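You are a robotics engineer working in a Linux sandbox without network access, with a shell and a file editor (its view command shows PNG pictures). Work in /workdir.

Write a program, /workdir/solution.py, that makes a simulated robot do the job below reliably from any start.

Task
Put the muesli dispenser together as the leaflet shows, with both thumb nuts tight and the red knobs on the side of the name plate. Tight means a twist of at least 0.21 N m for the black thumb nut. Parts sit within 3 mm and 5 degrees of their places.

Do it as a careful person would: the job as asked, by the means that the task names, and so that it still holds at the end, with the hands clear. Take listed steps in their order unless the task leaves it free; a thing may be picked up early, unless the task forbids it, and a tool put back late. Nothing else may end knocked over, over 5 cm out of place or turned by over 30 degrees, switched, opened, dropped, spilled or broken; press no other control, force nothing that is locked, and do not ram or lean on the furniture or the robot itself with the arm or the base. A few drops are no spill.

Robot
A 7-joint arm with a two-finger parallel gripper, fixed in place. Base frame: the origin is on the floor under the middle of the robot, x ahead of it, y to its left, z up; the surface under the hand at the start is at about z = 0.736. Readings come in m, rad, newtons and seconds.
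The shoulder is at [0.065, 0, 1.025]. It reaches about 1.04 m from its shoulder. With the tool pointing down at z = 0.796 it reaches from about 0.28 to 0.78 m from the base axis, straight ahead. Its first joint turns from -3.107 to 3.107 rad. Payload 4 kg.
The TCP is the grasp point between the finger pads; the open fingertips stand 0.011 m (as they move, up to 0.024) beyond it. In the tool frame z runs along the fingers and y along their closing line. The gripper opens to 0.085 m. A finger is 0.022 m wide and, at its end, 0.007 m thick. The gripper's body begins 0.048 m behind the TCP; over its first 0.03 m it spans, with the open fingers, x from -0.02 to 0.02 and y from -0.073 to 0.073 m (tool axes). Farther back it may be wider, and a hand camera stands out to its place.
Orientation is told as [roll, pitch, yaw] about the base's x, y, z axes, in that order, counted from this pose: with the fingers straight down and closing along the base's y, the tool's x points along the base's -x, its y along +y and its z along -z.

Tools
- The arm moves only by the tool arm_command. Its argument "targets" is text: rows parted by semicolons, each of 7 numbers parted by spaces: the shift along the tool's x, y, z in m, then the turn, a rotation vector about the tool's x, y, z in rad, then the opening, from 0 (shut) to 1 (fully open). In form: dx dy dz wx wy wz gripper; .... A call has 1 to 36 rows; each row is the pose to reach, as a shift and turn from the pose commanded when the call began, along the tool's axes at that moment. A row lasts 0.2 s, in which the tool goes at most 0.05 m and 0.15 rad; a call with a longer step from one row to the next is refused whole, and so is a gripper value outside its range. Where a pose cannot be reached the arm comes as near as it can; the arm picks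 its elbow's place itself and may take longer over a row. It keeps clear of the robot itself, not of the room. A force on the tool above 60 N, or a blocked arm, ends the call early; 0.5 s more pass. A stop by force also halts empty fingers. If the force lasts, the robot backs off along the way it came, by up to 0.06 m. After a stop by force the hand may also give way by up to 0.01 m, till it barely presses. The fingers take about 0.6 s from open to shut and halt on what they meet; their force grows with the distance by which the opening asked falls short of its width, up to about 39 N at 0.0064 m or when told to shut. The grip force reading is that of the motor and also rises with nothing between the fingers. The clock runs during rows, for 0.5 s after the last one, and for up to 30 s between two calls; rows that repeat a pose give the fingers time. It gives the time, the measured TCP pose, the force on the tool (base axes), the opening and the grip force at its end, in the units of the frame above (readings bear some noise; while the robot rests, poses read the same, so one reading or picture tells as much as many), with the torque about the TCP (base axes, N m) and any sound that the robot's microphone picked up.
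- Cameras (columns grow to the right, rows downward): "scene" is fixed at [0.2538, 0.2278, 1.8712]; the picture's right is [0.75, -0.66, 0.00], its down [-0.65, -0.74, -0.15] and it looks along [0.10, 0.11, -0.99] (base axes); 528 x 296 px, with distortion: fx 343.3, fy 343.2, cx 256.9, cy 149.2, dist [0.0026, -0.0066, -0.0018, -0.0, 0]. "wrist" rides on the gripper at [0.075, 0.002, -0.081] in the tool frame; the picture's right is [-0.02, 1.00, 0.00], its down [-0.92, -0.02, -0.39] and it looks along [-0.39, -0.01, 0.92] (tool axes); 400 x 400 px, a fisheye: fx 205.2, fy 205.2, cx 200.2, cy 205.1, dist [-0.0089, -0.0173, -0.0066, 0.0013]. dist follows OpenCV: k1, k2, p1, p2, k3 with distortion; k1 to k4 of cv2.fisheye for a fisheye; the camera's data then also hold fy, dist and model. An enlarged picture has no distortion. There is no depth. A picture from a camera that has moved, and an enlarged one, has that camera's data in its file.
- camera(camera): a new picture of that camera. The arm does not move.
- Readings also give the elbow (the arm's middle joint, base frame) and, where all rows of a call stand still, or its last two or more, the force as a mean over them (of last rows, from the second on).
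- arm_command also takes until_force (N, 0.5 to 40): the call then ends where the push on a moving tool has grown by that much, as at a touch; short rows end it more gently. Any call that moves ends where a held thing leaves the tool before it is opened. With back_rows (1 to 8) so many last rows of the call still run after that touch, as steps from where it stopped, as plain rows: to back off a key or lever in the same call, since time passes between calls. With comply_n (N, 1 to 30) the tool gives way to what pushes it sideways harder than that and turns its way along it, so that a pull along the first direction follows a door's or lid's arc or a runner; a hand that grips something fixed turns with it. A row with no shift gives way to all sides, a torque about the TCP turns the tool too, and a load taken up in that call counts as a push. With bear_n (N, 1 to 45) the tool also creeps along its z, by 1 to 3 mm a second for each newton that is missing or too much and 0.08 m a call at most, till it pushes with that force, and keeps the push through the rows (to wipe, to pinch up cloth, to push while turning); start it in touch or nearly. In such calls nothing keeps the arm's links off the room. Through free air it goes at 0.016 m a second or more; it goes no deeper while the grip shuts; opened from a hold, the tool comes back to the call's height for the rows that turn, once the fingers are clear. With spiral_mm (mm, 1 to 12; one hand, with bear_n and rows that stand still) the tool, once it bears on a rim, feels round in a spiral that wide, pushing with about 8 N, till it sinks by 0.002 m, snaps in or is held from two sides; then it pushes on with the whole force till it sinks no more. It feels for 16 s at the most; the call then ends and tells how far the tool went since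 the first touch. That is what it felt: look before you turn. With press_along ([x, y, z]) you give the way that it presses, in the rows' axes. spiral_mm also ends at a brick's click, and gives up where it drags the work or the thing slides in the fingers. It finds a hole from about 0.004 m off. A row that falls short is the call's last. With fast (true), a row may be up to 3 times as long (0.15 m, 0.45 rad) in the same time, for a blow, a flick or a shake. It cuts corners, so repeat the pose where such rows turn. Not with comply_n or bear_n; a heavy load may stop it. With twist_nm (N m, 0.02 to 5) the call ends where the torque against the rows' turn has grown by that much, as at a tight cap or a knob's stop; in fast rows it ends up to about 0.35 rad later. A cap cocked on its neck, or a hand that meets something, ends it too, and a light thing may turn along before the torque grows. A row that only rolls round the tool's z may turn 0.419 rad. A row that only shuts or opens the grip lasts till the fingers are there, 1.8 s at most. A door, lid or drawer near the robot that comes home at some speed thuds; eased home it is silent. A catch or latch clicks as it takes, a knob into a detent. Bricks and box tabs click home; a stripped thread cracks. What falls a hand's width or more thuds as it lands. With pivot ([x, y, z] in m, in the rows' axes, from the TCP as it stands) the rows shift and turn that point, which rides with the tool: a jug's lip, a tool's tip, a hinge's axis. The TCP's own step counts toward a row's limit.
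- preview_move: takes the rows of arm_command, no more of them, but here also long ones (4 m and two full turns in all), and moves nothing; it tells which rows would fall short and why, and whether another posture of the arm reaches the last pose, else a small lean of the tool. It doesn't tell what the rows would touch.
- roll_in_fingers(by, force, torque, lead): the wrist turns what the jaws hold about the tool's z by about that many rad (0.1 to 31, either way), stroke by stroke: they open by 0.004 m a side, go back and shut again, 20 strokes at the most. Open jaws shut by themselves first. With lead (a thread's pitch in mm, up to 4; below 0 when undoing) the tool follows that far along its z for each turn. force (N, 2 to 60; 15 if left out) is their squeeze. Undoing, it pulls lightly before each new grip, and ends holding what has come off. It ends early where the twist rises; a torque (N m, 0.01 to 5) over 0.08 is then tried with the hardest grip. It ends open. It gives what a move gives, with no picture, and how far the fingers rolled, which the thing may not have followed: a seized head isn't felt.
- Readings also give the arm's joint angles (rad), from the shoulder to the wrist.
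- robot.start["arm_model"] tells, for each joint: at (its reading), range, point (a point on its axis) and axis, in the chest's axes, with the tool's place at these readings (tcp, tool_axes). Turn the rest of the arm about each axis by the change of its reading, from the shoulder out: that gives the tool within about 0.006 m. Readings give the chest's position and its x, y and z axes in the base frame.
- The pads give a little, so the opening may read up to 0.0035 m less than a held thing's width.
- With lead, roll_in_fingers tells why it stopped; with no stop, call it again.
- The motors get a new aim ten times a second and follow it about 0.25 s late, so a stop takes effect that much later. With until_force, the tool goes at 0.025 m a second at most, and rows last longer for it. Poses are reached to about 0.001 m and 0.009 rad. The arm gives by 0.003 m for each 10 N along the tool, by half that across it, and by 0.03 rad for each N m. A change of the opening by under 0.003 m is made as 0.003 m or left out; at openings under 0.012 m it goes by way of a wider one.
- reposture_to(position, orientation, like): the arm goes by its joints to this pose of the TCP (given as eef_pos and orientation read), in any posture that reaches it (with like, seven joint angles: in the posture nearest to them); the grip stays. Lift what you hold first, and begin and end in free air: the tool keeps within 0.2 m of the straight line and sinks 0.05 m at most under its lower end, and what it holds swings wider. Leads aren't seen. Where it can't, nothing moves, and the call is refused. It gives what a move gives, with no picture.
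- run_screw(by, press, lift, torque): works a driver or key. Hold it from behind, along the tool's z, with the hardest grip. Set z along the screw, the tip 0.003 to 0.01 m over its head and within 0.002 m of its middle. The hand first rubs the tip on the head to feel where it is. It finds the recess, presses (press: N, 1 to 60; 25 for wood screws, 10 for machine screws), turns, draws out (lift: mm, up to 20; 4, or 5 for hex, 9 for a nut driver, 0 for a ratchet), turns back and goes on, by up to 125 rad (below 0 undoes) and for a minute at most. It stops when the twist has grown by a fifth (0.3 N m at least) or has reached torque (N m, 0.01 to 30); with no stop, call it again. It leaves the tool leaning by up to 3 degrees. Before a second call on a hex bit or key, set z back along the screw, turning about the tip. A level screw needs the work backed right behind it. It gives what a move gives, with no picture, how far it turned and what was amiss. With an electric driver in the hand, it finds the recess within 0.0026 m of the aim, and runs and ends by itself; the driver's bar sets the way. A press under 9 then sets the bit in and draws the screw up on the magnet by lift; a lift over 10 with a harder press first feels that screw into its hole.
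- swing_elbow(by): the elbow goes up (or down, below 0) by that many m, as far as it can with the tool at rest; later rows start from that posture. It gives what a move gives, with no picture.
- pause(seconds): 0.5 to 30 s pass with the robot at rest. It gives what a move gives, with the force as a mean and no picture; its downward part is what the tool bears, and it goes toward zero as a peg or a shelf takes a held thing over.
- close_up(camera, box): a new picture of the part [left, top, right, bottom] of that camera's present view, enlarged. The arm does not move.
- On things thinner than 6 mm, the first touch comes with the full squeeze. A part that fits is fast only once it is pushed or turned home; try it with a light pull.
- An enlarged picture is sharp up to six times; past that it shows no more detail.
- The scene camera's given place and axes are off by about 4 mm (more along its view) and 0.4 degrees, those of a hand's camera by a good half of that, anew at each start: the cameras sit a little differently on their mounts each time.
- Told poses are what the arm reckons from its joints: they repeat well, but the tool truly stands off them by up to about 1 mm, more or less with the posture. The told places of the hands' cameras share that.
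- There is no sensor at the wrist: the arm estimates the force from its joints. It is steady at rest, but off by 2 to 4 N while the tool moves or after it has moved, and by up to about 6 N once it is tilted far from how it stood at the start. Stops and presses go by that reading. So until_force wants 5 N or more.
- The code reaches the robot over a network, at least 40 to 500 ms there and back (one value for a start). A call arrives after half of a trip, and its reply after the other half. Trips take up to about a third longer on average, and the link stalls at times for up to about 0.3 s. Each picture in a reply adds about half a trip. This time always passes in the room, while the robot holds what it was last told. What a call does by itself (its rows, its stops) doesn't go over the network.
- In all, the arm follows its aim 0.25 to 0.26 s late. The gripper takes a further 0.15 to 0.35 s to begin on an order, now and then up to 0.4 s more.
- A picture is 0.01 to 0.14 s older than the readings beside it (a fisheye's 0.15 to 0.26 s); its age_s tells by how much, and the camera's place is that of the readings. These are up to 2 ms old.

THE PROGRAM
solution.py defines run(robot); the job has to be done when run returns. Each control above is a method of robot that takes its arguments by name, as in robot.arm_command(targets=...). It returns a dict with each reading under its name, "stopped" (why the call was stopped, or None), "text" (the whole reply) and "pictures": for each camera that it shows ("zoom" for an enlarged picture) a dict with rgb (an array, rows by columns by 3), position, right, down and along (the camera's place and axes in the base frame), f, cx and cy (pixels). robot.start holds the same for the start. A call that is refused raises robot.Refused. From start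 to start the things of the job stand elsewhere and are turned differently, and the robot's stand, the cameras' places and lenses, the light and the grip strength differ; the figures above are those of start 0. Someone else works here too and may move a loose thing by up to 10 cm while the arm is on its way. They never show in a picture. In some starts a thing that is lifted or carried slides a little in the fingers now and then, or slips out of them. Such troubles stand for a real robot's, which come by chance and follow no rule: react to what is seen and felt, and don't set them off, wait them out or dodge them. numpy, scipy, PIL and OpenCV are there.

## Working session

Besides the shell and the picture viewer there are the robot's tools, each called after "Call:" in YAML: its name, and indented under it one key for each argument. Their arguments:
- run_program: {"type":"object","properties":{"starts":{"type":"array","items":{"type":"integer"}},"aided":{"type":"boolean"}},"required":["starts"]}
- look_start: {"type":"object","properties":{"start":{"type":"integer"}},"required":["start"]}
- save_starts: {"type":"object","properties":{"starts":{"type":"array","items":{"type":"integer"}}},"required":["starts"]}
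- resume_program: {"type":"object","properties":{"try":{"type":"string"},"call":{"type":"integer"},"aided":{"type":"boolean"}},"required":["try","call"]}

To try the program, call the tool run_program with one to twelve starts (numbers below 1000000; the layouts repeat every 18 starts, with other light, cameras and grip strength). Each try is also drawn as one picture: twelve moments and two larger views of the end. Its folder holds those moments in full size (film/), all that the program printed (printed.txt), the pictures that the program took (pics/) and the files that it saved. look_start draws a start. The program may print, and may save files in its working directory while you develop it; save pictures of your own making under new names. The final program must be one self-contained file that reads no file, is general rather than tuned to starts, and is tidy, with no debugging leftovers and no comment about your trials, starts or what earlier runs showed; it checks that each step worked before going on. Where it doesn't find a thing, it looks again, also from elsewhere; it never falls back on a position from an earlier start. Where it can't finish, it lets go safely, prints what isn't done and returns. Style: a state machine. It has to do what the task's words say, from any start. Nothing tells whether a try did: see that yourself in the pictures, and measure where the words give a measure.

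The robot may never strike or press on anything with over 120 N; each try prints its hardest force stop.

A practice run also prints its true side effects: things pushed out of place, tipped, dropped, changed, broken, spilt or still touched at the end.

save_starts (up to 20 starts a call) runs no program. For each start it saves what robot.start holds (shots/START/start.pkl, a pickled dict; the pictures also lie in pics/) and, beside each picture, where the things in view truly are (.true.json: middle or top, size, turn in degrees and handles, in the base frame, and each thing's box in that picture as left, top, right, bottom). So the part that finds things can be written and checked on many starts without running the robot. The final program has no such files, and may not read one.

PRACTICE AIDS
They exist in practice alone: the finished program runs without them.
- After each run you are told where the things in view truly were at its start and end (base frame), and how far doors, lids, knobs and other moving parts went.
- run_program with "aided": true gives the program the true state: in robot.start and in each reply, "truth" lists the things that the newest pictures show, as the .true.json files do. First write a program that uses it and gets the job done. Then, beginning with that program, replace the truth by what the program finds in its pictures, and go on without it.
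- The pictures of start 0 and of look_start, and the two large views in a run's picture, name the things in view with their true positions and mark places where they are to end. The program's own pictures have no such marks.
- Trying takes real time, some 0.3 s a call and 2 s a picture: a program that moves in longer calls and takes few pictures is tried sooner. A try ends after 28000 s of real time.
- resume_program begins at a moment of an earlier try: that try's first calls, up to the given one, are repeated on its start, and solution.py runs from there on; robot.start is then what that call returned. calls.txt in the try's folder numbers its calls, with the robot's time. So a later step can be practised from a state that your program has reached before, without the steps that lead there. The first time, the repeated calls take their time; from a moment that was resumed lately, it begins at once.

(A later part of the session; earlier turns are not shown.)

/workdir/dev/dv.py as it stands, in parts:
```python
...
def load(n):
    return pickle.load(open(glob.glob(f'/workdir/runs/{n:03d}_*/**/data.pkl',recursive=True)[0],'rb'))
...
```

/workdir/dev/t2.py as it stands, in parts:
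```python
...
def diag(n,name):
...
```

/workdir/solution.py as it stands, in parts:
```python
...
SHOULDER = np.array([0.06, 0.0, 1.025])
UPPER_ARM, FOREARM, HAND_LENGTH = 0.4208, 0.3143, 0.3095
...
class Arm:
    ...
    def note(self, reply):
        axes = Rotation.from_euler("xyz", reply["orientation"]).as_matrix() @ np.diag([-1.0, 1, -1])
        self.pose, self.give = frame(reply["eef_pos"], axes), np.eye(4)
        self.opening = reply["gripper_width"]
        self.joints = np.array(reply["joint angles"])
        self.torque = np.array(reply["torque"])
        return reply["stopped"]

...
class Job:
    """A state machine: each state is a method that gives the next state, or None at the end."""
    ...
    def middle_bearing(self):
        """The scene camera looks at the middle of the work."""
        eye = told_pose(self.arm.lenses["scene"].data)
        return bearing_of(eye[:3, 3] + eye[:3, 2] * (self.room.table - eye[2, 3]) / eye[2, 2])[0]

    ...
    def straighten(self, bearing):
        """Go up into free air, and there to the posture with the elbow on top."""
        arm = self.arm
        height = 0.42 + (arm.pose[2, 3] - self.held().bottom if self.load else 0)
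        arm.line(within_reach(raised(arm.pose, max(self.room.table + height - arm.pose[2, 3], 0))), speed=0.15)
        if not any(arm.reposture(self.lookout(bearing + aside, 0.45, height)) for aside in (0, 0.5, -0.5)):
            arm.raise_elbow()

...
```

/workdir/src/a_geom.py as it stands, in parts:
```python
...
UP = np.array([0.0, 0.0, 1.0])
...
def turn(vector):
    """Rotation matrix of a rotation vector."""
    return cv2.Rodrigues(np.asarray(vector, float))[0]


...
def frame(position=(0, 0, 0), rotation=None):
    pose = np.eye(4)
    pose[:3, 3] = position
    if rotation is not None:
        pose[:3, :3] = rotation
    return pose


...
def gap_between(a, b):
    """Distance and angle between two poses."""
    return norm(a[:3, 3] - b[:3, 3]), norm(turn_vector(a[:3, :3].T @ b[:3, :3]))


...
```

```bash
cd /workdir && cat src/g_plan.py; grep -n "EXTRA" runs/020_start162/log.txt | head -5; grep -n -m1 -B25 -A5 "EXTRA" runs/020_start162/log.txt | cut -c1-330
```

```text
# ------------------------------------------------------------------ planning

HOVER, APPROACH, OVERVIEW, CRUISE = 0.025, 0.06, 0.15, 0.17
MOST_LEAN, HALF_PAD = 68 * DEG, 0.011
CLOCKWISE, LEAST_SWING = -1, 1.2


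class Grip:
    """The tool's pose in a part's frame, with the width held and the opening before and after.

    Once shut, a grip has no slant.
    """

    def __init__(self, site, lean, slant, side, size):
        scale, lean = size * MM, lean * DEG
        point, approach = np.array(site.point) * scale, np.array(site.approach, float)
        along, closing = turn(site.closing * lean) @ approach, side * site.closing
        self.width = site.width * scale
        self.gape = min(self.width + 2 * site.margin * MM, FULL_OPENING)
        # The square end of the pad is set over the point so that its leading corner just uses the room.
        pad = point - approach * (HALF_PAD * (math.cos(lean) + abs(math.sin(lean))) - site.room * scale)
        pad -= 0.6 * HALF_PAD * (along - approach * math.cos(lean))
        axes = np.column_stack([np.cross(closing, along), closing, along])
        square = frame(pad - along * (fingertip(self.width) - HALF_PAD), axes)
        self.pinch = frame(carry(inverse(square), point))
        self.pose = square @ self.pinch @ frame(rotation=turn(X * slant * DEG)) @ inverse(self.pinch)
        self.shut = Grip(site, lean / DEG, 0, side, size) if slant else self
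        self.cost = site.cost + (site.far_side_cost if side < 0 else 0) + 0.03 * abs(slant)
        self.wall = -approach @ axes if site.width < 4 else None

    def drawn_off(self, tool, distance):
        """The tool taken off the part: along a thin wall, or else as near to straight up as the fingers allow."""
        way = way_up(tool) if self.wall is None else tool[:3, :3] @ self.wall
        return raised(shifted(tool, way * min(distance, APPROACH)), max(distance - APPROACH, 0))


def grips_for(kind, size):
    """The grips in which only the pads meet the part; those on a thin wall are free by their sites."""
    part = Body(kind, SHAPES[kind], frame(), size)
    grips = [Grip(site, *way, size) for site in KINDS[kind].sites for way in itertools.product(site.leans, site.slants, SIDES)]
    return [grip for grip in grips
            if grip.wall is not None or clearance(hand_at(grip.shut.pose, grip.width + 4 * MM), [part]) > 0.5 * MM]


def awkwardness(tools):
    """A cost for a tool that leans, that closes on a slant or that has its camera underneath."""
    camera, slant, lean = tools[..., 2, 0], np.abs(tools[..., 2, 1]), np.arccos(np.clip(-tools[..., 2, 2], -1, 1))
    return np.where(lean < MOST_LEAN, 0.5 * lean + slant + 0.4 * np.maximum(-camera, 0), np.inf)


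def ranked(grips, kind, *poses):
    """The grips that come from above where a part is taken and where it is left, each with its least cost, cheapest first."""
    likes = KINDS[kind].likenesses()
    costs = [grip.cost + sum(awkwardness(pose @ likes @ hold.pose).min() for pose, hold in zip(poses, (grip, grip.shut)))
             for grip in grips]
    return [(costs[k], grips[k]) for k in np.argsort(costs) if costs[k] < math.inf]


def way_up(tool):
    """The steepest direction along the pads."""
    return unit(UP - tool[2, 1] * tool[:3, 1] - 0.01 * tool[:3, 2])


class Room:
    """What stands on the table, and which poses and ways are free for the arm."""

    def __init__(self, table):
        self.table = table
        self.stand = self.leaflet = None
        self.loose = []
        self.known_top = np.zeros((0, 2))

    def note_top(self):
        """The table reaches at least as far as the things that stand on it."""
        feet = np.vstack([self.known_top] + [body.corners()[:, :2] for body in self.bodies()])
        self.known_top = cv2.convexHull(feet.astype(np.float32))[:, 0]

    def rests(self, part):
        """Whether a part lies on the table in one of its steady ways."""
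        ups = np.array([(rest.pose @ KINDS[part.kind].likenesses())[:, 2, :3] for rest in rest_poses(part)])
        return abs(part.bottom - self.table) < 3 * MM and (ups @ part.pose[2, :3]).max() > math.cos(1 * DEG)

    def bodies(self, but=None):
        return [body for body in (self.stand, self.leaflet, *self.loose) if body is not None and body is not but]

    def free_space(self, tool, opening, obstacles, load=None, limit=0.02):
        """How near the arm, and a load given in the tool's frame, come to the obstacles."""
        least = limit
        for body in [hand_at(tool, opening)] + ([load.at(tool @ load.pose)] if load else []):
            if body.bottom < self.table + 0.5 * MM:
                return 0.0
            least = clearance(body, obstacles, least)
        spheres = arm_spheres(tool)
        return min([least] + [body.distance_to(spheres, least + 0.055) - 0.055 for body in obstacles])

    def admits(self, tool, opening, part=None):
        """Whether the hand can still get to a pose that was planned as free."""
        return strain(tool) < math.inf and self.free_space(tool, opening, self.bodies(but=part), limit=1 * MM) > -1 * MM

    def lets_swing(self, tool, direction, opening, obstacles):
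        """Whether a hand that swings about a stud may go on into this pose."""
        return (strain(tool) < 0.6 and direction * polar_of(tool)[5] < 1.6
                and self.free_space(tool, opening, obstacles, limit=2 * MM) >= 0)

    def stance(self, grip, part, rise, obstacles, bound=math.inf):
        """The cheapest of a part's like poses for this grip, with the way in from above: (cost, pose)."""
        options = []
        threads = part.kind == "nut" and abs(np.abs(self.stand.local(part.position)) - (POST_X, 0, STUD_TOP)).max() < 10
        swings = CLOCKWISE * np.linspace(LEAST_SWING, 0, 4) if threads else ()
        for pose in part.pose @ KINDS[part.kind].likenesses():
            tool = pose @ grip.pose
            if awkwardness(tool) < bound:
                cost = max(strain(tool), strain(raised(tool, rise))) + awkwardness(tool) + 0.03 * abs(polar_of(tool)[5])
                options.append((cost, pose))
        best = (bound, None)
        for cost, pose in sorted(options, key=lambda option: option[0]):
            if cost >= best[0]:
                break
            tool = pose @ grip.pose
            space = self.free_space(tool, grip.width, obstacles, limit=0.012)
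            for height in np.linspace(0, max(rise + HOVER, APPROACH), 4):
                if space > 1 * MM:
                    space = self.free_space(grip.drawn_off(tool, height), grip.gape, obstacles, limit=space)
            cost += 50 * (0.012 - space)
            if space > 1 * MM and cost < best[0] and all(
                    self.lets_swing(swung(tool, part.position, swing), CLOCKWISE, grip.gape, obstacles) for swing in swings):
                best = (cost, pose)
        return best if best[1] is not None else (math.inf, None)

    def transfer(self, part, goal, rise, grips, bound=math.inf):
        """The best of the grips to take a part to a goal pose: (cost, grip, pose taken, pose left), or None."""
        obstacles, best = self.bodies(but=part), None
        for least, grip in ranked(grips, part.kind, part.pose, goal):
            if least >= bound:
                break
            take, taken = self.stance(grip, part, APPROACH, obstacles, bound - grip.cost)
            if taken is not None:
                leave, left = self.stance(grip.shut, part.at(goal), rise, obstacles, bound - grip.cost - take)
                if left is not None:
                    bound = grip.cost + take + leave
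                    best = (bound, grip, taken, left)
        return best

    def workable(self, part, rise, ranking, obstacles, most):
        """The first few of the ranked grips that the arm can take on a part where it is."""
        fitting = (grip for _, grip in ranking if self.stance(grip, part, rise, obstacles)[1] is not None)
        return list(itertools.islice(fitting, most))

    def spots(self, part):
        """The roomiest places for a part, on the stretch of table where things were seen standing."""
        low, high, least = self.known_top.min(0), self.known_top.max(0), min(part.reach, 0.055)
        rated = []
        for x, y in itertools.product(*[np.arange(a, b, 0.02) for a, b in zip(low, high)]):
            spot, inside = np.array([x, y, self.table]), cv2.pointPolygonTest(self.known_top, (x, y), True)
            if inside > 0.04 and 0.33 < norm((spot - SHOULDER)[:2]) < 0.68:
                column = spot + np.outer((0.005, 0.05, 0.1, 0.15), UP)
                space = min(body.distance_to(column, 0.14) for body in self.bodies(but=part))
                if space > least:
                    rated.append((min(space, inside + 0.05) - 0.03 * norm(spot - part.position), spot))
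        chosen = []
        for _, spot in sorted(rated, key=lambda pair: -pair[0]):
            if all(norm(spot - other) > 0.08 for other in chosen):
                chosen.append(spot)
        return chosen[:5]

    def standings(self, part, rest):
        """For each free spot, the ways round in which a part can lie there in the given pose of rest."""
        yaws = [0.0] if len(yaws_for(rest)) == 1 else np.arange(0, 2 * math.pi, 30 * DEG)
        for spot in self.spots(part):
            poses = [upright(spot, yaw) @ rest.pose for yaw in yaws]
            ways = [part.at(pose) for pose in poses if all(
                clearance(part.at(raised(pose, height)), self.bodies(but=part)) > 8 * MM for height in (0, 0.05, 0.12))]
            if ways:
                yield ways

    def route(self, start, goal, opening, load):
        """Legs of poses that lead up, across and down to the goal, or None."""
        obstacles = self.bodies()
        first, last = polar_of(start), polar_of(goal)

        def leg(a, b):
            count = 2 + int(max(np.abs(b - a) * (35, 50, 50, 12, 12, 8)))
            return [within_reach(pose_of(polar)) for polar in np.linspace(a, b, count)]

        def space_on(poses, limit):
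            for pose in poses:
                limit = self.free_space(pose, opening, obstacles, load, limit) if limit > 0 else limit
            return limit

        def lowest(pose):
            bodies = [hand_at(pose, opening)] + ([load.at(pose @ load.pose)] if load else [])
            return min(body.bottom for body in bodies)

        direct = leg(first, last)
        at_ends, near = space_on([start, goal], 0.025), gap_between(start, goal)[0] < 0.05
        if near or min(map(lowest, direct)) > self.table + CRUISE:
            if space_on(direct, 0.025) > (0.8 * max(at_ends, 0) if near else 0.024):
                return [direct]
        floor = self.table + CRUISE + max(pose[2, 3] - lowest(pose) for pose in direct)
        best = (0.0, None)
        for height in floor + np.arange(0, 0.36, 0.04):
            for drawn_in in (0, 0.1):
                over = [np.array([*end[:2], max(end[2], height), *end[3:]]) for end in (first, last)]
                inner = [end - (0, min(drawn_in, max(end[1] - 0.36, 0)), 0, 0, 0, 0) for end in over]
                corners = [first, over[0], *inner, over[1], last]
                legs = [leg(a, b) for a, b in zip(corners, corners[1:])]
                space = space_on(legs[1] + legs[2] + legs[3], 0.024) / 3
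                if space > best[0]:
                    space = space_on(legs[0][1:] + legs[4][:-1], space)
                if space > best[0] + 0.5 * MM:
                    best = (space, legs)
                if space > 0.007:
                    return legs
        return best[1]
17:   c32 t50 swin 0.3 [  -6.4  342.9 1131. ] F [1. 0. 1.] Tz -0.22 w85.0 g0 q3567 [-0.9  0.1  1.6 -0.1]  EXTRA {'out of reach, approached as far as the arm can': 'row 1'}
21:   c35 t67 swin 0.3 [ 433.8  419.6 1009.6] F [-0.  0.  0.] Tz -0.09 w85.0 g0 q3567 [-0.2  0.1  1.4  2.3]  EXTRA {'out of reach, approached as far as the arm can': 'row 1'}
26:   c44 t84 swin 0.3 [ 369.   344.3 1000.2] F [ 2. -0.  1.] Tz 0.04 w85.0 g0 q3567 [ 1.1 -0.4  0.7 -2. ]  EXTRA {'out of reach, approached as far as the arm can': 'row 1'}
45:   c46 t115 arm_ [357.4 352.7 997.7] F [1. 0. 3.] Tz -0.09 w85.0 g0 q3567 [ 1.  -0.4  0.7 -1.9]  EXTRA {'out of reach, approached as far as the arm can': "row 3 (row 3: the arm would meet the robot's body; short by 0.011 m and 0.122 rad)"}
46:   c47 t117 arm_ [357.4 352.7 997.9] F [1. 0. 2.] Tz -0.09 w85.0 g0 q3567 [ 1.  -0.4  0.7 -1.9]  EXTRA {'out of reach, approached as far as the arm can': "row 2 (row 2: the arm would meet the robot's body; short by 0.006 m and 0.07 rad)"}
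1-   c1 t1 paus 0.5 [ 490.2  135.8 1034.8] F [ 0.  0. -0.] Tz 0.01 w85.0 g0 q3567 [-0.9  0.4  1.4  2.5]  
2-== unfold [pan] call 3 cpu 1
3-   c4 t4 arm_ [ 489.6  136.  1160.5] F [-2. -1. -0.] Tz -0.13 w85.0 g0 q3567 [-0.9  0.4  1.8  2.6]  
4-   c5 t13 repo [ 349.2  344.3 1160.4] F [1. 1. 1.] Tz -0.05 w85.0 g0 q3567 [-0.1  0.   1.4 -0. ]  
5-   c6 t14 arm_ [ 349.3  344.3 1160.2] F [1. 1. 1.] Tz -0.04 w85.0 g0 q3567 [-0.1  0.   1.4 -0. ]  
6-== survey [pan] call 6 cpu 1
7-   c7 t18 arm_ [ -94.7  580.7 1130.2] F [ 1. -1.  2.] Tz -0.02 w85.0 g0 q3567 [-0.4  0.2  1.4 -0.1]  
8-   c10 t22 arm_ [ 133.1  596.1 1129.8] F [1. 1. 1.] Tz -0.01 w85.0 g0 q3567 [-0.3  0.2  1.4 -0.1]  
9-   c13 t25 arm_ [ 351.4  525.2 1129.9] F [ 0. -1.  2.] Tz -0.17 w85.0 g0 q3567 [-0.2  0.1  1.4 -0.1]  
10-   c16 t29 arm_ [ 526.7  378.2 1131.2] F [0. 0. 1.] Tz -0.13 w85.0 g0 q3567 [-0.1  0.   1.4 -0. ]  
11-   c19 t33 arm_ [ 634.2  175.2 1129.9] F [ 1. -0.  1.] Tz -0.04 w85.0 g0 q3567 [ 0.1 -0.   1.4  0. ]  
12-   c22 t36 arm_ [ 657.9  -52.1 1130.3] F [-0. -1.  1.] Tz 0.01 w85.0 g0 q3567 [ 0.2 -0.1  1.4  0.1]  
13-   c25 t40 arm_ [ 409.3   -6.1 1130.9] F [-0. -1.  1.] Tz -0.20 w85.0 g0 q3567 [ 0.1 -0.   1.6  0. ]  
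14-   c27 t43 arm_ [ 353.1  190.9 1130.7] F [-1. -1.  2.] Tz -0.09 w85.0 g0 q3567 [-0.2  0.   1.6 -0. ]  
15-   c29 t46 arm_ [ 196.8  322.2 1130.8] F [ 0. -0.  1.] Tz -0.07 w85.0 g0 q3567 [-0.5  0.1  1.6 -0.1]  
16-   c31 t49 arm_ [  -6.4  342.9 1131. ] F [1. 0. 1.] Tz -0.20 w85.0 g0 q3567 [-0.9  0.1  1.6 -0.1]  
17:   c32 t50 swin 0.3 [  -6.4  342.9 1131. ] F [1. 0. 1.] Tz -0.22 w85.0 g0 q3567 [-0.9  0.1  1.6 -0.1]  EXTRA {'out of reach, approached as far as the arm can': 'row 1'}
18-== find_base [pan] call 33 cpu 1
19-== calibrate [pan] call 33 cpu 10
20-   c34 t64 arm_ [ 433.9  419.6 1009.3] F [-2.  0. -1.] Tz -0.12 w85.0 g0 q3567 [-1.   0.6  1.6  2. ]  
21-   c35 t67 swin 0.3 [ 433.8  419.6 1009.6] F [-0.  0.  0.] Tz -0.09 w85.0 g0 q3567 [-0.2  0.1  1.4  2.3]  EXTRA {'out of reach, approached as far as the arm can': 'row 1'}
22-   c37 t70 arm_ [368.  345.1 960.3] F [ 1. -1.  2.] Tz -0.09 w85.0 g0 q3567 [ 0.1 -0.   0.7  1.3]  
```

```bash
cd /workdir && sed -n 18,48p runs/020_start162/log.txt | cut -c1-260; cat dev/hook.py
```

```text
== find_base [pan] call 33 cpu 1
== calibrate [pan] call 33 cpu 10
   c34 t64 arm_ [ 433.9  419.6 1009.3] F [-2.  0. -1.] Tz -0.12 w85.0 g0 q3567 [-1.   0.6  1.6  2. ]  
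   c35 t67 swin 0.3 [ 433.8  419.6 1009.6] F [-0.  0.  0.] Tz -0.09 w85.0 g0 q3567 [-0.2  0.1  1.4  2.3]  EXTRA {'out of reach, approached as far as the arm can': 'row 1'}
   c37 t70 arm_ [368.  345.1 960.3] F [ 1. -1.  2.] Tz -0.09 w85.0 g0 q3567 [ 0.1 -0.   0.7  1.3]  
   c39 t75 arm_ [ 434.4  418.6 1100. ] F [1. 0. 3.] Tz -0.14 w85.0 g0 q3567 [ 0.4 -0.2  1.6  0.1]  
   c41 t79 arm_ [414.2 397.1 960. ] F [-0. -1. -0.] Tz -0.13 w85.0 g0 q3567 [ 0.6 -0.4  1.3 -1. ]  
   c43 t82 arm_ [ 369.   344.3 1000.3] F [ 2. -1.  1.] Tz 0.03 w85.0 g0 q3567 [ 1.1 -0.4  0.7 -2. ]  
   c44 t84 swin 0.3 [ 369.   344.3 1000.2] F [ 2. -0.  1.] Tz 0.04 w85.0 g0 q3567 [ 1.1 -0.4  0.7 -2. ]  EXTRA {'out of reach, approached as far as the arm can': 'row 1'}
== find_parts [pan] call 45 cpu 12
  found deck [333.9 281.  739.2] lean 0 share 0.93 cpu 2
  found pan [ 98.3 464.3 743.4] lean 0 share 0.70 cpu 1
  found grate [521.9  95.7 750. ] lean 0 share 0.94 cpu 1
  found hopper [800.3 354.2 802. ] lean 0 share 0.83 cpu 45
  found hopper [216.3 682.8 802. ] lean 0 share 0.70 cpu 45
  found lid [201.3 549.2 752.4] lean 0 share 0.97 cpu 1
  found lid [727.1 188.1 752.4] lean 0 share 0.94 cpu 1
  found chute [325.  622.9 779.3] lean 0 share 0.88 cpu 1
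  found chute [682.5  57.6 779.2] lean 0 share 0.85 cpu 1
  found wheel [ 55.6 696.5 752.4] lean 0 share 0.89 cpu 2
  found wheel [560.1 210.1 752.4] lean 0 share 0.83 cpu 2
  found nut [446.3  46.  742.4] lean 0 share 0.94 cpu 0
  found nut [154.9 763.4 742.4] lean 0 share 0.87 cpu 0
== choose [pan] call 45 cpu 66
== plan [pan] call 45 cpu 66
== approach [pan] call 45 cpu 66
  grip pan cost 0.00 w 2.6 polar [ 90. 429. 765.   0.  -0.  41.] 
   c46 t115 arm_ [357.4 352.7 997.7] F [1. 0. 3.] Tz -0.09 w85.0 g0 q3567 [ 1.  -0.4  0.7 -1.9]  EXTRA {'out of reach, approached as far as the arm can': "row 3 (row 3: the arm would meet the robot's body; short by 0.011 m and 0.122 rad)"}
   c47 t117 arm_ [357.4 352.7 997.9] F [1. 0. 2.] Tz -0.09 w85.0 g0 q3567 [ 1.  -0.4  0.7 -1.9]  EXTRA {'out of reach, approached as far as the arm can': "row 2 (row 2: the arm would meet the robot's body; short by 0.006 m and 0.07 rad)"}
   c48 t118 arm_ [357.4 352.7 997.8] F [1. 1. 3.] Tz -0.09 w85.0 g0 q3567 [ 1.  -0.4  0.7 -1.9]  EXTRA {'out of reach, approached as far as the arm can': "row 2 (row 2: the arm would meet the robot's body; short by 0.006 m and 0.07 rad)"}
   c49 t119 arm_ [357.4 352.7 997.8] F [1. 0. 2.] Tz -0.09 w85.0 g0 q3567 [ 1.  -0.4  0.7 -1.9]  EXTRA {'out of reach, approached as far as the arm can': "row 2 (row 2: the arm would meet the robot's body; short by 0.006 m and 0.07 rad)"}

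# ================= development hooks (not part of the final program)
import pickle, time, traceback
np.set_printoptions(suppress=True, precision=1, linewidth=200)
_log = open('log.txt', 'w')
_S = dict(calls=0, truth={}, n=0, job=None, state='', rec=[], pics={}, known={}, inhand=None)
MOST_CALLS = 1500
MOST_TROUBLES = 8
class _Stop(BaseException): pass
def L(*a): print(*a, file=_log); _log.flush()
def _watch(truth):
    job = _S['job']
    for t in truth:
        k = t['name'].split()[-1]; c = np.array(t['centre']); _S['truth'].setdefault(k, []).append((_S['calls'], t))
        known = _S['known'].setdefault(k, [])
        if job and job.load and job.load.kind == k and norm(job.held().centre - c) < 0.25 and all(norm(c - o) > 0.004 for o in known): continue
        if all(norm(c - o) > 0.004 for o in known):
            if job and job.grips and _S['state'] not in ('release', 'check', 'set_down', 'inspect'): L('## NEWPLACE', k, c * 1e3, 'yaw', t['yaw'], 'tilt', t['tilt'], 'call', _S['calls'])
            known.append(c)
class _R:
    def __init__(s, r): s.r = r; s.Refused = r.Refused; s.start = r.start
    def __getattr__(s, k):
        f = getattr(s.r, k)
        def g(**kw):
            _S['calls'] += 1
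            if _S['calls'] > MOST_CALLS: raise _Stop()
            try: r = f(**kw)
            except s.r.Refused as e:
                L('   REFUSED', k, e); raise
            _watch(r.get('truth') or [])
            if 'eef_pos' in r:
                opts = {a: b for a, b in kw.items() if a not in ('targets', 'like', 'position', 'orientation')}
                extra = {a: b for a, b in r.items() if not a.startswith('stopped') and a not in ('time', 'eef_pos', 'orientation', 'wrist_force', 'mean force', 'torque', 'gripper_width', 'gripper_force', 'joint angles', 'elbow', 'stopped', 'text', 'pictures', 'truth', "joints allow a turn about the tool's z of", 'chest position', 'chest axes')}
                q = r['joint angles']
                L('   c%d t%.0f %s' % (_S['calls'], r['time'], k[:4]), *opts.values(), np.array(r['eef_pos']) * 1e3, 'F', np.array(r['wrist_force']).round(), 'Tz %.2f' % r['torque'][2], 'w%.1f g%.0f' % (r['gripper_width'] * 1e3, r['gripper_force']), 'q3567', np.array([q[2], q[4], q[5], q[6]]), 'STOP ' + str(r['stopped'])[8:90] if r['stopped'] else '', 'EXTRA ' + str(extra)[:200] if extra else '')
            return r
        return g
def _overlay(v, b, others):
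    im = np.ascontiguousarray(v.image[:, :, ::-1].astype('u1'))
    ol = Outline(v, b, others)
    if len(ol):
        ol.match(0.001); P, g, t, sp, _ = ol.misses(0.0004)
        for u, tt in zip(v.project(P)[0], t): cv2.circle(im, tuple(int(x) for x in u * 8), 6, (0, 200, 0) if tt > 0.12 else (255, 0, 255), -1, cv2.LINE_AA, 3)
    return im
def _true(b):
    c = [(n, t) for n, t in _S['truth'].get(b.kind, [])[-12:] if n >= _S['calls'] - 3]
    if not c: return ''
    mid = b.point(SHAPES[b.kind].centre)
    t = min(c[::-1], key=lambda e: norm(mid - e[1]['centre']) > 0.02)[1]
    return 'true %s tilt %s/%.1f yaw %.1f' % (((mid - t['centre']) * 1e3).round(1), t['tilt'], lean_of(b.pose) / DEG, wrap(yaw_of(b.pose) / DEG - t['yaw'], 360 / KINDS[b.kind].copies))
_view_init = View.__init__
def _vi(s, picture, lens, hand):
    _view_init(s, picture, lens, hand); s.call = _S['calls']
    if lens.name != 'above':
        _S['pics'][s.call] = dict({k: v for k, v in picture.items() if k != 'rgb'}, png=cv2.imencode('.png', picture['rgb'])[1], tool=hand.pose, width=_S['job'].arm.opening, cam=lens.name, truth=[t for v in _S['truth'].values() for n, t in v[-6:] if n >= _S['calls'] - 3])
View.__init__ = _vi
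_fit_init = Fit.__init__
def _fi(s, body, views, others, *a, **k):
    _fit_init(s, body, views, others, *a, **k); s._views, s._others, s._from, s._free = list(views), others, body.pose, tuple(a[1])
Fit.__init__ = _fi
def _show(tag, s):
    d = inverse(s._from) @ s.body.pose
    L('  %s%d %s %.2f/%d moved' % (tag, _S['n'], s.body.kind, s.share, s.count), d[:3, 3] * 1e3, turn_vector(d[:3, :3]) / DEG, _true(s.body), {LOOSE: 'LOOSE'}.get(s._free, ''))
    if s._views: cv2.imwrite('f%03d.jpg' % _S['n'], np.hstack([_overlay(v, s.body, s._others) for v in s._views[-3:]]), [1, 88])
    _S['n'] += 1
def _wrap(name):
    f = getattr(Job, name)
    def g(s, *a):
        fit = f(s, *a); _show(name, fit); return fit
    setattr(Job, name, g)
for _n in ('fit_stand', 'fit_part', 'fit_load', 'fit_seated'): _wrap(_n)
_find = Job.find
def _fd(s, kind, chart):
    t0 = time.process_time(); found = _find(s, kind, chart)
    for fit in found:
        L('  found', kind, fit.body.centre * 1e3, 'lean %.0f share %.2f cpu %.0f' % (lean_of(fit.body.pose) / DEG, fit.share, time.process_time() - t0))
        if s.attempts: _show('find', fit)
    return found
Job.find = _fd
_measure = Job.measure
def _me(s):
    g = s.gripped; h = _measure(s); off = inverse(s.aim()) @ s.held().pose
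    L('  OFF', off[:3, 3] * 1e3, turn_vector(off[:3, :3]) / DEG, 'SLID' if s.gripped is not g else ''); return h
Job.measure = _me
def _b(b): return b and (b.kind, b.pose, b.size)
def _enter(s, state):
    _S['job'] = s; _S['state'] = state.__name__; r = s.room
    L('== %s [%s] call %d cpu %.0f' % (state.__name__, s.steps[0].name if s.steps else '', _S['calls'], time.process_time()))
    _S['rec'].append(dict(state=state.__name__, call=_S['calls'], left=len(s.steps), table=r.table, stand=_b(r.stand), leaflet=_b(r.leaflet), loose=[_b(b) for b in r.loose], load=_b(s.load), gripped=s.gripped, pinch=s.errand and s.grip.pinch, built=dict(s.built), error=s.arm.lenses['wrist'].error, mount=s.arm.mount, focus=s.focus, ground=s.arm.lenses["wrist"].ground, top=r.known_top))
    if state.__name__ == 'approach': L('  grip', s.part.kind, 'cost %.2f w %.1f' % (s.grip.cost, s.grip.width * 1e3), 'polar %s' % (polar_of(s.part.pose @ s.grip.pose) / (DEG, MM, MM, DEG, DEG, DEG)).round(), 'ASIDE' if s.errand.spot is not None else '')
    name = s.steps and s.step.name
    if state.__name__ == 'accept':
        off = inverse(s.seat()) @ s.wanted()[0].pose; L('  ACCEPT', name, off[:3, 3] * 1e3, 'askew %.1f' % (misfit(s.step.kind, s.wanted()[0].pose, s.seat())[1] / DEG))
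    try: return state()
    except Exception as e:
        L('!! TROUBLE', state.__name__, name, e); _S['troubles'] = _S.get('troubles', 0) + 1
        if _S['troubles'] >= MOST_TROUBLES: s.attempts = 99
        raise
Job.enter = _enter
_run = run
def run(robot):
    t0 = time.time(); _watch(robot.start.get('truth') or [])
    try: _run(_R(robot))
    except (Exception, _Stop): L(traceback.format_exc()); print(traceback.format_exc()[-300:])
    L('END real %.0f' % (time.time() - t0))
    pickle.dump(dict(rec=_S['rec'], pics=_S['pics'], truth=_S['truth']), open('rec.pkl', 'wb'))
```

```bash
cd /workdir && ls runs/020_start162 | head; sed -n 40,48p runs/020_start162/calls.txt | cut -c1-600; grep -l "robot's body" runs/*/log.txt; grep -h "EXTRA" runs/01[6-9]*/log.txt runs/020*/log.txt | grep -v swin | grep -v "robot's body" | cut -c1-300 | head -20
```

```text
calls.txt
film
film.png
log.txt
pics
printed.txt
rec.pkl
solution.py
40 74.9 s close_up
41 78.6 s arm_command
42 78.9 s close_up
43 82.5 s arm_command
44 83.5 s swing_elbow
45 83.8 s close_up
46 115.4 s arm_command
47 116.6 s arm_command
48 117.9 s arm_command
runs/014_start18/log.txt
runs/014_start23/log.txt
runs/015_start108/log.txt
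runs/016_start108/log.txt
runs/017_start121/log.txt
runs/017_start123/log.txt
runs/019_start144/log.txt
runs/020_start162/log.txt
   c669 t1408 arm_ [ 601.9  282.3 1149.4] F [-1. -1.  1.] Tz 0.03 w0.0 g27 q3567 [-0.2  0.1  1.9 -0. ] STOP in row 19: the held thing left the tool; the command EXTRA {'heard': 'thud'}
   c57 t107 arm_ [686.1 245.1 915.7] F [-0. -0. -0.] Tz -0.02 w0.0 g16 q3567 [-0.2  0.2  1.5  1.2] STOP in row 23: the held thing left the tool; the command EXTRA {'heard': 'thud'}
   c60 t117 arm_ [353.9 313.4 939. ] F [-0.  0.  1.] Tz 0.07 w14.7 g0 q3567 [-0.4  0.2  1.   0.4]  EXTRA {'heard': 'thud'}
   c749 t1051 arm_ [ 559.1 -237.4  957.6] F [2. 0. 1.] Tz 0.04 w19.1 g0 q3567 [ 0.2 -0.1  1.3  1.6]  EXTRA {'heard': 'thud'}
   c771 t1094 arm_ [455.   78.3 991.4] F [ 1. -1. -1.] Tz -0.16 w7.7 g35 q3567 [ 0.3 -0.1  1.1 -0. ]  EXTRA {'heard': 'thud'}
   c328 t492 arm_ [656.6 -48.7 984.2] F [ 1. -1.  0.] Tz -0.15 w2.5 g3 q3567 [-0.3  0.2  1.5  1. ] STOP in row 9: the held thing left the tool; the commanded pose is now the measured one EXTRA {'heard': 'thud'}
   c387 t608 arm_ [ 434.4 -353.6  969.6] F [ 1. -1.  0.] Tz -0.04 w19.2 g0 q3567 [ 0.5 -0.3  1.3 -1.7]  EXTRA {'heard': 'thud'}
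   c240 t327 arm_ [403.9 445.4 945.8] F [-1.  1.  0.] Tz 0.16 w38.0 g0 q3567 [-0.   0.   1.2 -0.2]  EXTRA {'heard': 'thud'}
   c400 t602 arm_ [ 701.6  -96.1 1042.3] F [-0.  0.  1.] Tz -0.04 w68.0 g0 q3567 [ 0.3 -0.2  1.8 -0.1]  EXTRA {'heard': 'thud'}
   c493 t769 arm_ [ 722.5   21.6 1077.6] F [2. 1. 0.] Tz 0.00 w14.7 g0 q3567 [ 0.3 -0.3  1.2  0.2]  EXTRA {'heard': 'thud'}
   c114 t241 arm_ [605.1  23.3 944.2] F [ 2. -3.  1.] Tz 0.53 w14.7 g0 q3567 [-0.7 -1.2  0.2  1.9]  EXTRA {'heard': 'thud'}
   c531 t1015 arm_ [295.8 398.6 935. ] F [ 2. -0. -0.] Tz -0.04 w19.2 g0 q3567 [-0.4  0.2  1.1  0.4]  EXTRA {'heard': 'thud'}
   c721 t1341 arm_ [ 588.   137.2 1074.4] F [ 2. -0. -0.] Tz 0.04 w14.7 g0 q3567 [ 0.4 -0.2  1.6  0.2]  EXTRA {'heard': 'thud'}
   c295 t409 arm_ [466.3 667.4 937.6] F [ 1. -1. -2.] Tz 0.12 w37.9 g0 q3567 [-0.3  0.3  1.2 -0.3]  EXTRA {'heard': 'thud'}
   c347 t503 arm_ [333.7 336.9 992.2] F [ 0.  0. -1.] Tz 0.05 w68.4 g0 q3567 [-0.4  0.1  1.2  0. ]  EXTRA {'heard': 'thud'}
   c532 t786 arm_ [365.5 130.4 936.9] F [ 1.  1. -0.] Tz 0.01 w68.4 g0 q3567 [-0.5  0.1  0.9 -0. ]  EXTRA {'heard': 'thud'}
   c583 t866 arm_ [474.6 246.  994.3] F [1. 1. 1.] Tz 0.05 w19.6 g0 q3567 [-0.5  0.2  1.3 -0.2]  EXTRA {'heard': 'thud'}
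   c728 t1201 arm_ [ 469.2 -250.3 1107.6] F [ 1. -0.  1.] Tz 0.09 w14.9 g0 q3567 [ 0.3 -0.1  1.6  0. ]  EXTRA {'heard': 'thud'}
   c729 t1202 arm_ [ 469.2 -250.3 1107.6] F [ 1. -0.  1.] Tz 0.10 w0.0 g22 q3567 [ 0.3 -0.1  1.6  0. ]  EXTRA {'heard': 'thud, thud, thud'}
   c446 t765 arm_ [ 211.   602.9 1001.8] F [ 1. -2.  0.] Tz -0.14 w43.5 g0 q3567 [-2.  -1.5 -2.1  3.1]  EXTRA {'out of reach, approached as far as the arm can': 'row 9 (row 9: joint 6, 7 at its end (1 is at the shoulder); short by 0.022 m and 0.052 rad)'}
```

```bash
cd /workdir && for r in 014_start18 014_start23 015_start108 016_start108 017_start121 017_start123 019_start144; do echo "=== $r"; grep -n -B3 -A2 "robot's body" runs/$r/log.txt | grep -v "found" | cut -c1-270 | head -14; done
```

```text
=== 014_start18
205-== choose [deck] call 198 cpu 46
206-!! TROUBLE choose deck there is no way to take the deck
207-== recover [deck] call 198 cpu 46
208:   c199 t279 arm_ 15 [  40.9  329.4 1178.4] F [1. 2. 0.] Tz -0.03 w85.1 g0 q3567 [ 0.5  0.1  1.4 -0.2]  EXTRA {'out of reach, approached as far as the arm can': "row 13 (row 13: the arm would meet the robot's body; short by 0.004 m and 0.0 rad)"}
209-== survey [deck] call 199 cpu 46
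210:   c200 t282 arm_ [  23.6  379.3 1168.5] F [1. 1. 1.] Tz -0.07 w85.1 g0 q3567 [ 1.1  0.2  1.4 -0.2]  EXTRA {'out of reach, approached as far as the arm can': "row 3 (row 3: the arm would meet the robot's body; short by 0.03 m and 0.017 rad)"}
211-!! TROUBLE survey deck the arm fell short
212-== recover [deck] call 200 cpu 46
213:   c201 t283 arm_ 15 [  23.5  379.  1178.9] F [0. 2. 2.] Tz 0.02 w85.1 g0 q3567 [ 1.2  0.2  1.4 -0.2]  EXTRA {'out of reach, approached as far as the arm can': "row 4 (row 4: the arm would meet the robot's body; short by 0.005 m and 0.0 rad)"}
214-== survey [deck] call 201 cpu 46
215:   c202 t284 arm_ [  23.5  379.  1178.7] F [0. 2. 1.] Tz 0.01 w85.1 g0 q3567 [ 1.2  0.2  1.4 -0.2]  EXTRA {'out of reach, approached as far as the arm can': "row 1 (row 1: the arm would meet the robot's body; short by 0.015 m and 0.017 rad)"}
216-!! TROUBLE survey deck the arm fell short
217-== recover [deck] call 202 cpu 46
218:   c203 t285 arm_ 15 [  23.5  379.  1178.7] F [0. 2. 2.] Tz 0.03 w85.1 g0 q3567 [ 1.2  0.2  1.4 -0.2]  EXTRA {'out of reach, approached as far as the arm can': "row 2 (row 2: the arm would meet the robot's body; short by 0.004 m and 0.0 rad)"}
=== 014_start23
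97-   c140 t201 arm_ [ 261.8 -260.4 1129.3] F [1. 2. 1.] Tz -0.12 w20.0 g0 q3567 [-0.4 -0.1  1.3  0.1]  
98-   c142 t204 arm_ [ 373.2 -102.3 1128.6] F [2. 2. 2.] Tz -0.19 w20.0 g0 q3567 [-0.7 -0.2  1.3  0.3]  
99-   c144 t207 arm_ [ 377.9   90.6 1129.6] F [2. 1. 2.] Tz -0.07 w20.0 g0 q3567 [-1.  -0.6  1.5  0.8]  
100:   c146 t210 arm_ [ 283.7  242.7 1128.1] F [0. 2. 1.] Tz 0.04 w20.0 g0 q3567 [-0.7 -0.9  2.   1.3]  EXTRA {'out of reach, approached as far as the arm can': "row 7 (row 7: the arm would meet the robot's body; short by 0.015 m and 0.052 rad)"}
101-!! TROUBLE survey pan the arm fell short
102-== recover [pan] call 146 cpu 33
103:   c147 t211 arm_ 15 [ 284.3  241.9 1130.1] F [1. 0. 1.] Tz -0.01 w20.0 g0 q3567 [-0.7 -0.9  2.   1.3]  EXTRA {'out of reach, approached as far as the arm can': "row 3 (row 3: the arm would meet the robot's body; short by 0.007 m and 0.0 rad)"}
104-== survey [pan] call 147 cpu 33
105-   c148 t214 arm_ [ 350.5  524.9 1129.4] F [2. 1. 0.] Tz 0.05 w20.0 g0 q3567 [-1.5 -1.2  1.8  0.6]  
--
209-!! TROUBLE survey pan the arm fell short
210-== finish [pan] call 314 cpu 36
211-   c315 t406 arm_ 15 [ 610.9 -232.1 1136.5] F [2. 2. 1.] Tz -0.15 w20.0 g0 q3567 [-1.6 -1.1  1.8  0.5]  EXTRA {'out of reach, approached as far as the arm can': 'row 4 (row 4: joint 1 at its end (1 is at the shoulder); short by 0.006 m and 0.0 rad)'}
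212:   c316 t410 arm_ [ 362.8  270.1 1181.6] F [1. 2. 1.] Tz -0.20 w20.0 g0 q3567 [-1.2 -0.8  1.8  0.8]  EXTRA {'out of reach, approached as far as the arm can': "row 15 (row 15: the arm would meet the robot's body; short by 0.021 m and 0.052 rad)"}
=== 015_start108
382-== find_parts [right nut] call 349 cpu 57
383-!! TROUBLE find_parts right nut not in sight: nut
384-== recover [right nut] call 349 cpu 59
385:   c350 t715 arm_ 15 [ -38.4  335.3 1180.3] F [ 0. -0.  0.] Tz -0.13 w44.3 g0 q3567 [-1.4  0.3  1.8 -0.4]  EXTRA {'out of reach, approached as far as the arm can': "row 13 (row 13: the arm would meet the robot's body; short by 0.005 m and 0.0 rad)"}
386-== survey [right nut] call 350 cpu 59
387-   c351 t718 arm_ [  -6.3  596.3 1126.8] F [-0. -0.  1.] Tz 0.06 w44.3 g0 q3567 [-1.1  0.7  1.6 -0.4]  
--
448-!! TROUBLE approach right nut the nut is not where it was
449-== finish [right nut] call 426 cpu 73
450-   c427 t844 arm_ 15 [693.5 383.9 976.8] F [-0. -1. -0.] Tz 0.06 w44.3 g0 q3567 [-0.  -0.1  1.1  0.2]  
451:   c428 t851 arm_ [  -8.1  410.1 1187.1] F [-0. -1. -0.] Tz 0.12 w44.3 g0 q3567 [-1.4  0.3  1.5 -0.3]  EXTRA {'out of reach, approached as far as the arm can': "row 20 (row 20: the arm would meet the robot's body; short by 0.005 m and 0.0 rad)"}
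452-END real 796
=== 016_start108
930-== choose [] call 703 cpu 153
931-== finish [] call 703 cpu 153
932-   c704 t1474 arm_ 15 [ 477.9  377.9 1207.7] F [-1. -1. -0.] Tz 0.01 w41.6 g0 q3567 [-0.2  0.1  2.   0. ]  
933:   c705 t1479 arm_ [  -7.3  407.6 1187.1] F [ 0. -1.  1.] Tz 0.05 w41.6 g0 q3567 [-1.4  0.4  1.5 -0.3]  EXTRA {'out of reach, approached as far as the arm can': "row 14 (row 14: the arm would meet the robot's body; short by 0.005 m and 0.017 rad)"}
934-END real 1395
=== 017_start121
73-  find3 pan 0.74/349 moved [ -0.3  -1.8 -10.7] [-8.7 -0.1  0.1] true [1.1 1.  2.9] tilt 0/1.4 yaw -0.6 LOOSE
74-== choose [pan] call 70 cpu 54
75-== inspect [pan] call 70 cpu 54
76:   c71 t166 arm_ [ 13.4 221.  998.1] F [ 1. -0.  1.] Tz 0.08 w20.8 g0 q3567 [-0.8  0.1  1.3 -2.3]  EXTRA {'out of reach, approached as far as the arm can': "row 18 (row 18: the arm would meet the robot's body; short by 0.016 m and 0.017 rad)"}
77-!! TROUBLE inspect pan the arm fell short
78-== recover [pan] call 71 cpu 54
--
93-== find_parts [pan] call 99 cpu 55
94-== choose [pan] call 99 cpu 56
95-== inspect [pan] call 99 cpu 56
96:   c100 t209 arm_ [   5.9  209.8 1010.7] F [ 1. -2.  2.] Tz 0.04 w20.8 g0 q3567 [-0.8  0.1  1.4 -2.1]  EXTRA {'out of reach, approached as far as the arm can': "row 11 (row 11: the arm would meet the robot's body; short by 0.006 m and 0.017 rad)"}
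97-!! TROUBLE inspect pan the arm fell short
98-== recover [pan] call 100 cpu 56
--
=== 017_start123
835-== find_parts [right hopper] call 720 cpu 111
836-!! TROUBLE find_parts right hopper not in sight: hopper
837-== recover [right hopper] call 720 cpu 114
838:   c721 t1044 arm_ 15 [ -20.6  340.9 1182.7] F [ 0. -0. -1.] Tz -0.01 w20.9 g0 q3567 [-1.4  0.3  1.8 -0.3]  EXTRA {'out of reach, approached as far as the arm can': "row 13 (row 13: the arm would meet the robot's body; short by 0.005 m and 0.0 rad)"}
839-   c722 t1045 swin 0.3 [ -20.5  340.9 1182.5] F [-0.  0. -1.] Tz -0.02 w20.9 g0 q3567 [-1.4  0.3  1.8 -0.3]  EXTRA {'out of reach, approached as far as the arm can': 'row 1'}
840-== survey [right hopper] call 722 cpu 114
--
852-== find_parts [right hopper] call 748 cpu 115
853-!! TROUBLE find_parts right hopper not in sight: hopper
854-== recover [right hopper] call 748 cpu 118
855:   c749 t1080 arm_ 15 [ -62.   327.6 1167.2] F [-3. -0.  0.] Tz -0.11 w20.9 g0 q3567 [-1.4  0.4  1.7 -0.4]  EXTRA {'out of reach, approached as far as the arm can': "row 10 (row 10: the arm would meet the robot's body; short by 0.006 m and 0.0 rad)"}
856-   c750 t1081 swin 0.3 [ -61.9  327.6 1167.2] F [-3. -0.  0.] Tz -0.08 w20.9 g0 q3567 [-1.4  0.4  1.7 -0.4]  EXTRA {'out of reach, approached as far as the arm can': 'row 1'}
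857-== survey [right hopper] call 750 cpu 118
--
=== 019_start144
646-== plan [right nut] call 614 cpu 244
647-== approach [right nut] call 614 cpu 246
648-  grip nut cost 0.00 w 26.9 polar [119. 264. 764.   0.   5.  -1.] 
649:   c615 t1148 arm_ [-61.8 249.  967.2] F [-1. -1. -0.] Tz -0.01 w40.4 g0 q3567 [-1.4  0.4  1.2 -0.5]  EXTRA {'out of reach, approached as far as the arm can': "row 7 (row 7: the arm would meet the robot's body; short by 0.028 m and 0.035 rad)"}
650-!! TROUBLE approach right nut the arm fell short
651-== recover [right nut] call 615 cpu 246
```

```bash
cd /workdir && python3 -c "
import pickle
d=pickle.load(open('shots/0/start.pkl','rb'))
print(d.keys()); 
import pprint; pprint.pprint(d['arm_model']); print(d['text'][:1500])"; ls runs/020_start162/film
```

```text
dict_keys(['stopped', 'text', 'time', 'eef_pos', 'orientation', 'wrist_force', 'torque', 'gripper_width', 'gripper_force', 'joint angles', 'elbow', 'chest position', 'chest axes', 'pictures', 'arm_model'])
{'at': [1.63398, 0.33632, 0.00209, 1.60954, -0.00087, 1.1959, 1.51041],
 'axis': [[0.0, 0.0, 1.0],
          [-0.998, -0.0632, 0.0],
          [0.0209, -0.3293, -0.944],
          [-0.9981, -0.0613, -0.0007],
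          [0.0568, -0.9288, 0.3662],
          [-0.9981, -0.061, 0.0001],
          [0.0001, 0.0001, 1.0]],
 'point': [[0.06, 0.0, -0.1284],
           [0.0654, 0.0003, 0.0],
           [0.0673, 0.07, 0.1986],
           [0.0566, 0.1389, 0.3972],
           [0.0384, 0.3321, 0.3209],
           [0.0322, 0.4305, 0.2821],
           [0.032, 0.4304, 0.1146]],
 'range': [[-3.05433, 3.05433],
           [-2.19911, 2.19911],
           [-3.05433, 3.05433],
           [0.03491, 2.53073],
           [-3.05433, 3.05433],
           [-2.04204, 2.04204],
           [-3.05433, 3.05433]],
 'slides': [False, False, False, False, False, False, False],
 'tcp': [0.032, 0.4304, -0.0274],
 'tool_axes': [[-1.0, -0.0006, 0.0001],
               [-0.0006, 1.0, -0.0001],
               [-0.0001, -0.0001, -1.0]]}
time: 0.0
eef_pos: [0.0317, 0.4305, 0.9974]
orientation: [0.0, 0.0, 0.002]
wrist_force: [0.0, 0.0, 0.0]
torque: [0.0, 0.0, 0.0]
gripper_width: 0.0853
gripper_force: 0.0
joint angles: [1.634, 0.337, 0.002, 1.609, 0.0, 1.196, 1.51]
elbow: [0.0569, 0.139, 1.4219]
chest position: [0.0, -0.0001, 1.0248]
chest axes: [[1.0, 0.0004, 0.0], [-0.0004, 1.0, 0.0], [0.0, 0.0, 1.0]]
00_0s.png
01_64s.png
02_129s.png
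03_200s.png
04_306s.png
05_468s.png
06_640s.png
07_875s.png
08_1077s.png
09_1328s.png
10_1550s.png
11_1876s.png
```

View /workdir/runs/020_start162/film.png

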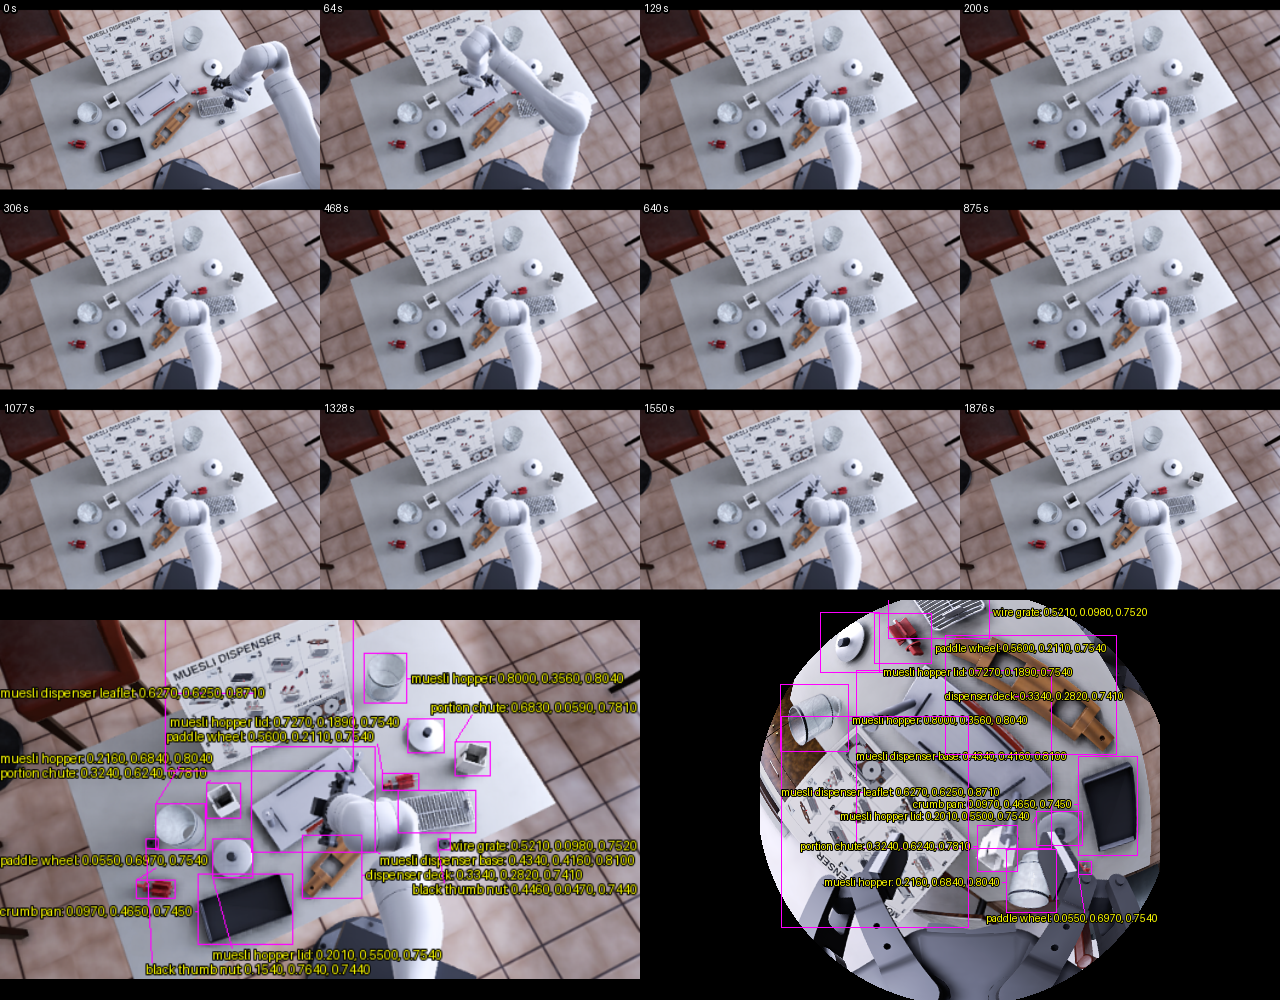

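```bash
cd /workdir && cat mk.sh && cat src/a_geom.py | sed -n 1,97p && cat > dev/x_body.py <<'EOF'

def fk(q):
    R = turn(UP*q[0]) @ turn([0,q[1],0]); p = SHOULDER + UPPER_ARM*R@UP
    R = R @ turn(-UP*q[2]) @ turn([0,q[3],0]); p = p + FOREARM*R@UP
    R = R @ turn(-UP*q[4]) @ turn([0,q[5],0]) @ turn(-UP*q[6]); p = p + HAND_LENGTH*R@UP
    return frame(p, R@np.diag([-1.0,-1,1]))
def run(robot):
    job = Job(robot); arm = job.arm
    print('fk err', gap_between(fk(arm.joints), arm.pose))
    b = job.middle_bearing(); print('bearing', b, arm.lenses['scene'].data['position'])
    job.straighten(b)
    for k, q in enumerate(([b,0.6,0,1.5,0,1.9,0],[b,0.6,0,1.6,0,1.95,2.8])):
        g = fk(q)
        angles = Rotation.from_matrix(g[:3, :3] @ np.diag([-1.0, 1, -1])).as_euler("xyz")
        try:
            r = robot.reposture_to(position=g[:3,3].tolist(), orientation=angles.tolist(), like=q); arm.note(r); print(r['joint angles'], r['eef_pos'])
        except robot.Refused as e: print('refused', e)
        p = robot.camera(camera='wrist')['pictures']['wrist']
        cv2.imwrite('body%d.png'%k, p['rgb'][:,:,::-1])
    job.straighten(b)
EOF
cat src/*.py dev/x_body.py > solution.py
```

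```text
#!/bin/bash
cd /workdir; export LC_ALL=C
cat src/*.py > solution.py
if [ "$1" != final ]; then cat dev/hook.py "$@" >> solution.py; fi
python3 -m py_compile solution.py && wc -l solution.py
import copy
import functools
import itertools
import math
from dataclasses import dataclass

import cv2
import numpy as np
from scipy.spatial import ConvexHull
from scipy.spatial.transform import Rotation

MM = 0.001
DEG = math.pi / 180
UP = np.array([0.0, 0.0, 1.0])


# ------------------------------------------------------------------ geometry

def unit(v):
    v = np.asarray(v, float)
    return v / np.maximum(np.linalg.norm(v, axis=-1, keepdims=True), 1e-12)


def norm(v):
    return float(np.linalg.norm(v))


def wrap(angle, period=2 * math.pi):
    return (angle + period / 2) % period - period / 2


def turn(vector):
    """Rotation matrix of a rotation vector."""
    return cv2.Rodrigues(np.asarray(vector, float))[0]


def turn_vector(matrix):
    return Rotation.from_matrix(matrix).as_rotvec()


def frame(position=(0, 0, 0), rotation=None):
    pose = np.eye(4)
    pose[:3, 3] = position
    if rotation is not None:
        pose[:3, :3] = rotation
    return pose


def upright(position, yaw=0.0):
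    return frame(position, turn(UP * yaw))


def inverse(pose):
    return np.linalg.inv(pose)


def carry(pose, points):
    """Points given in a frame, told in that frame's parent."""
    return np.asarray(points, float) @ pose[:3, :3].T + pose[:3, 3]


def shifted(pose, shift):
    return frame(pose[:3, 3] + shift, pose[:3, :3])


def raised(pose, height):
    return shifted(pose, UP * height)


def swung(pose, point, angle):
    """The pose turned about the vertical through a point."""
    return upright(point, angle) @ shifted(pose, -point)


def yaw_of(pose):
    return math.atan2(pose[1, 0] - pose[0, 1], pose[0, 0] + pose[1, 1])


def lean_of(pose):
    return math.acos(np.clip(pose[2, 2], -1, 1))


def shortest_turn(start, end):
    """Rotation vector that takes one direction into another."""
    axis = np.cross(start, end) + (1e-11, 0, 0)
    return unit(axis) * math.atan2(norm(axis), np.dot(start, end))


def gap_between(a, b):
    """Distance and angle between two poses."""
    return norm(a[:3, 3] - b[:3, 3]), norm(turn_vector(a[:3, :3].T @ b[:3, :3]))


def blend(a, b, share):
    spin = turn_vector(a[:3, :3].T @ b[:3, :3])
    return frame(a[:3, 3] + share * (b[:3, 3] - a[:3, 3]), a[:3, :3] @ turn(spin * share))
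```

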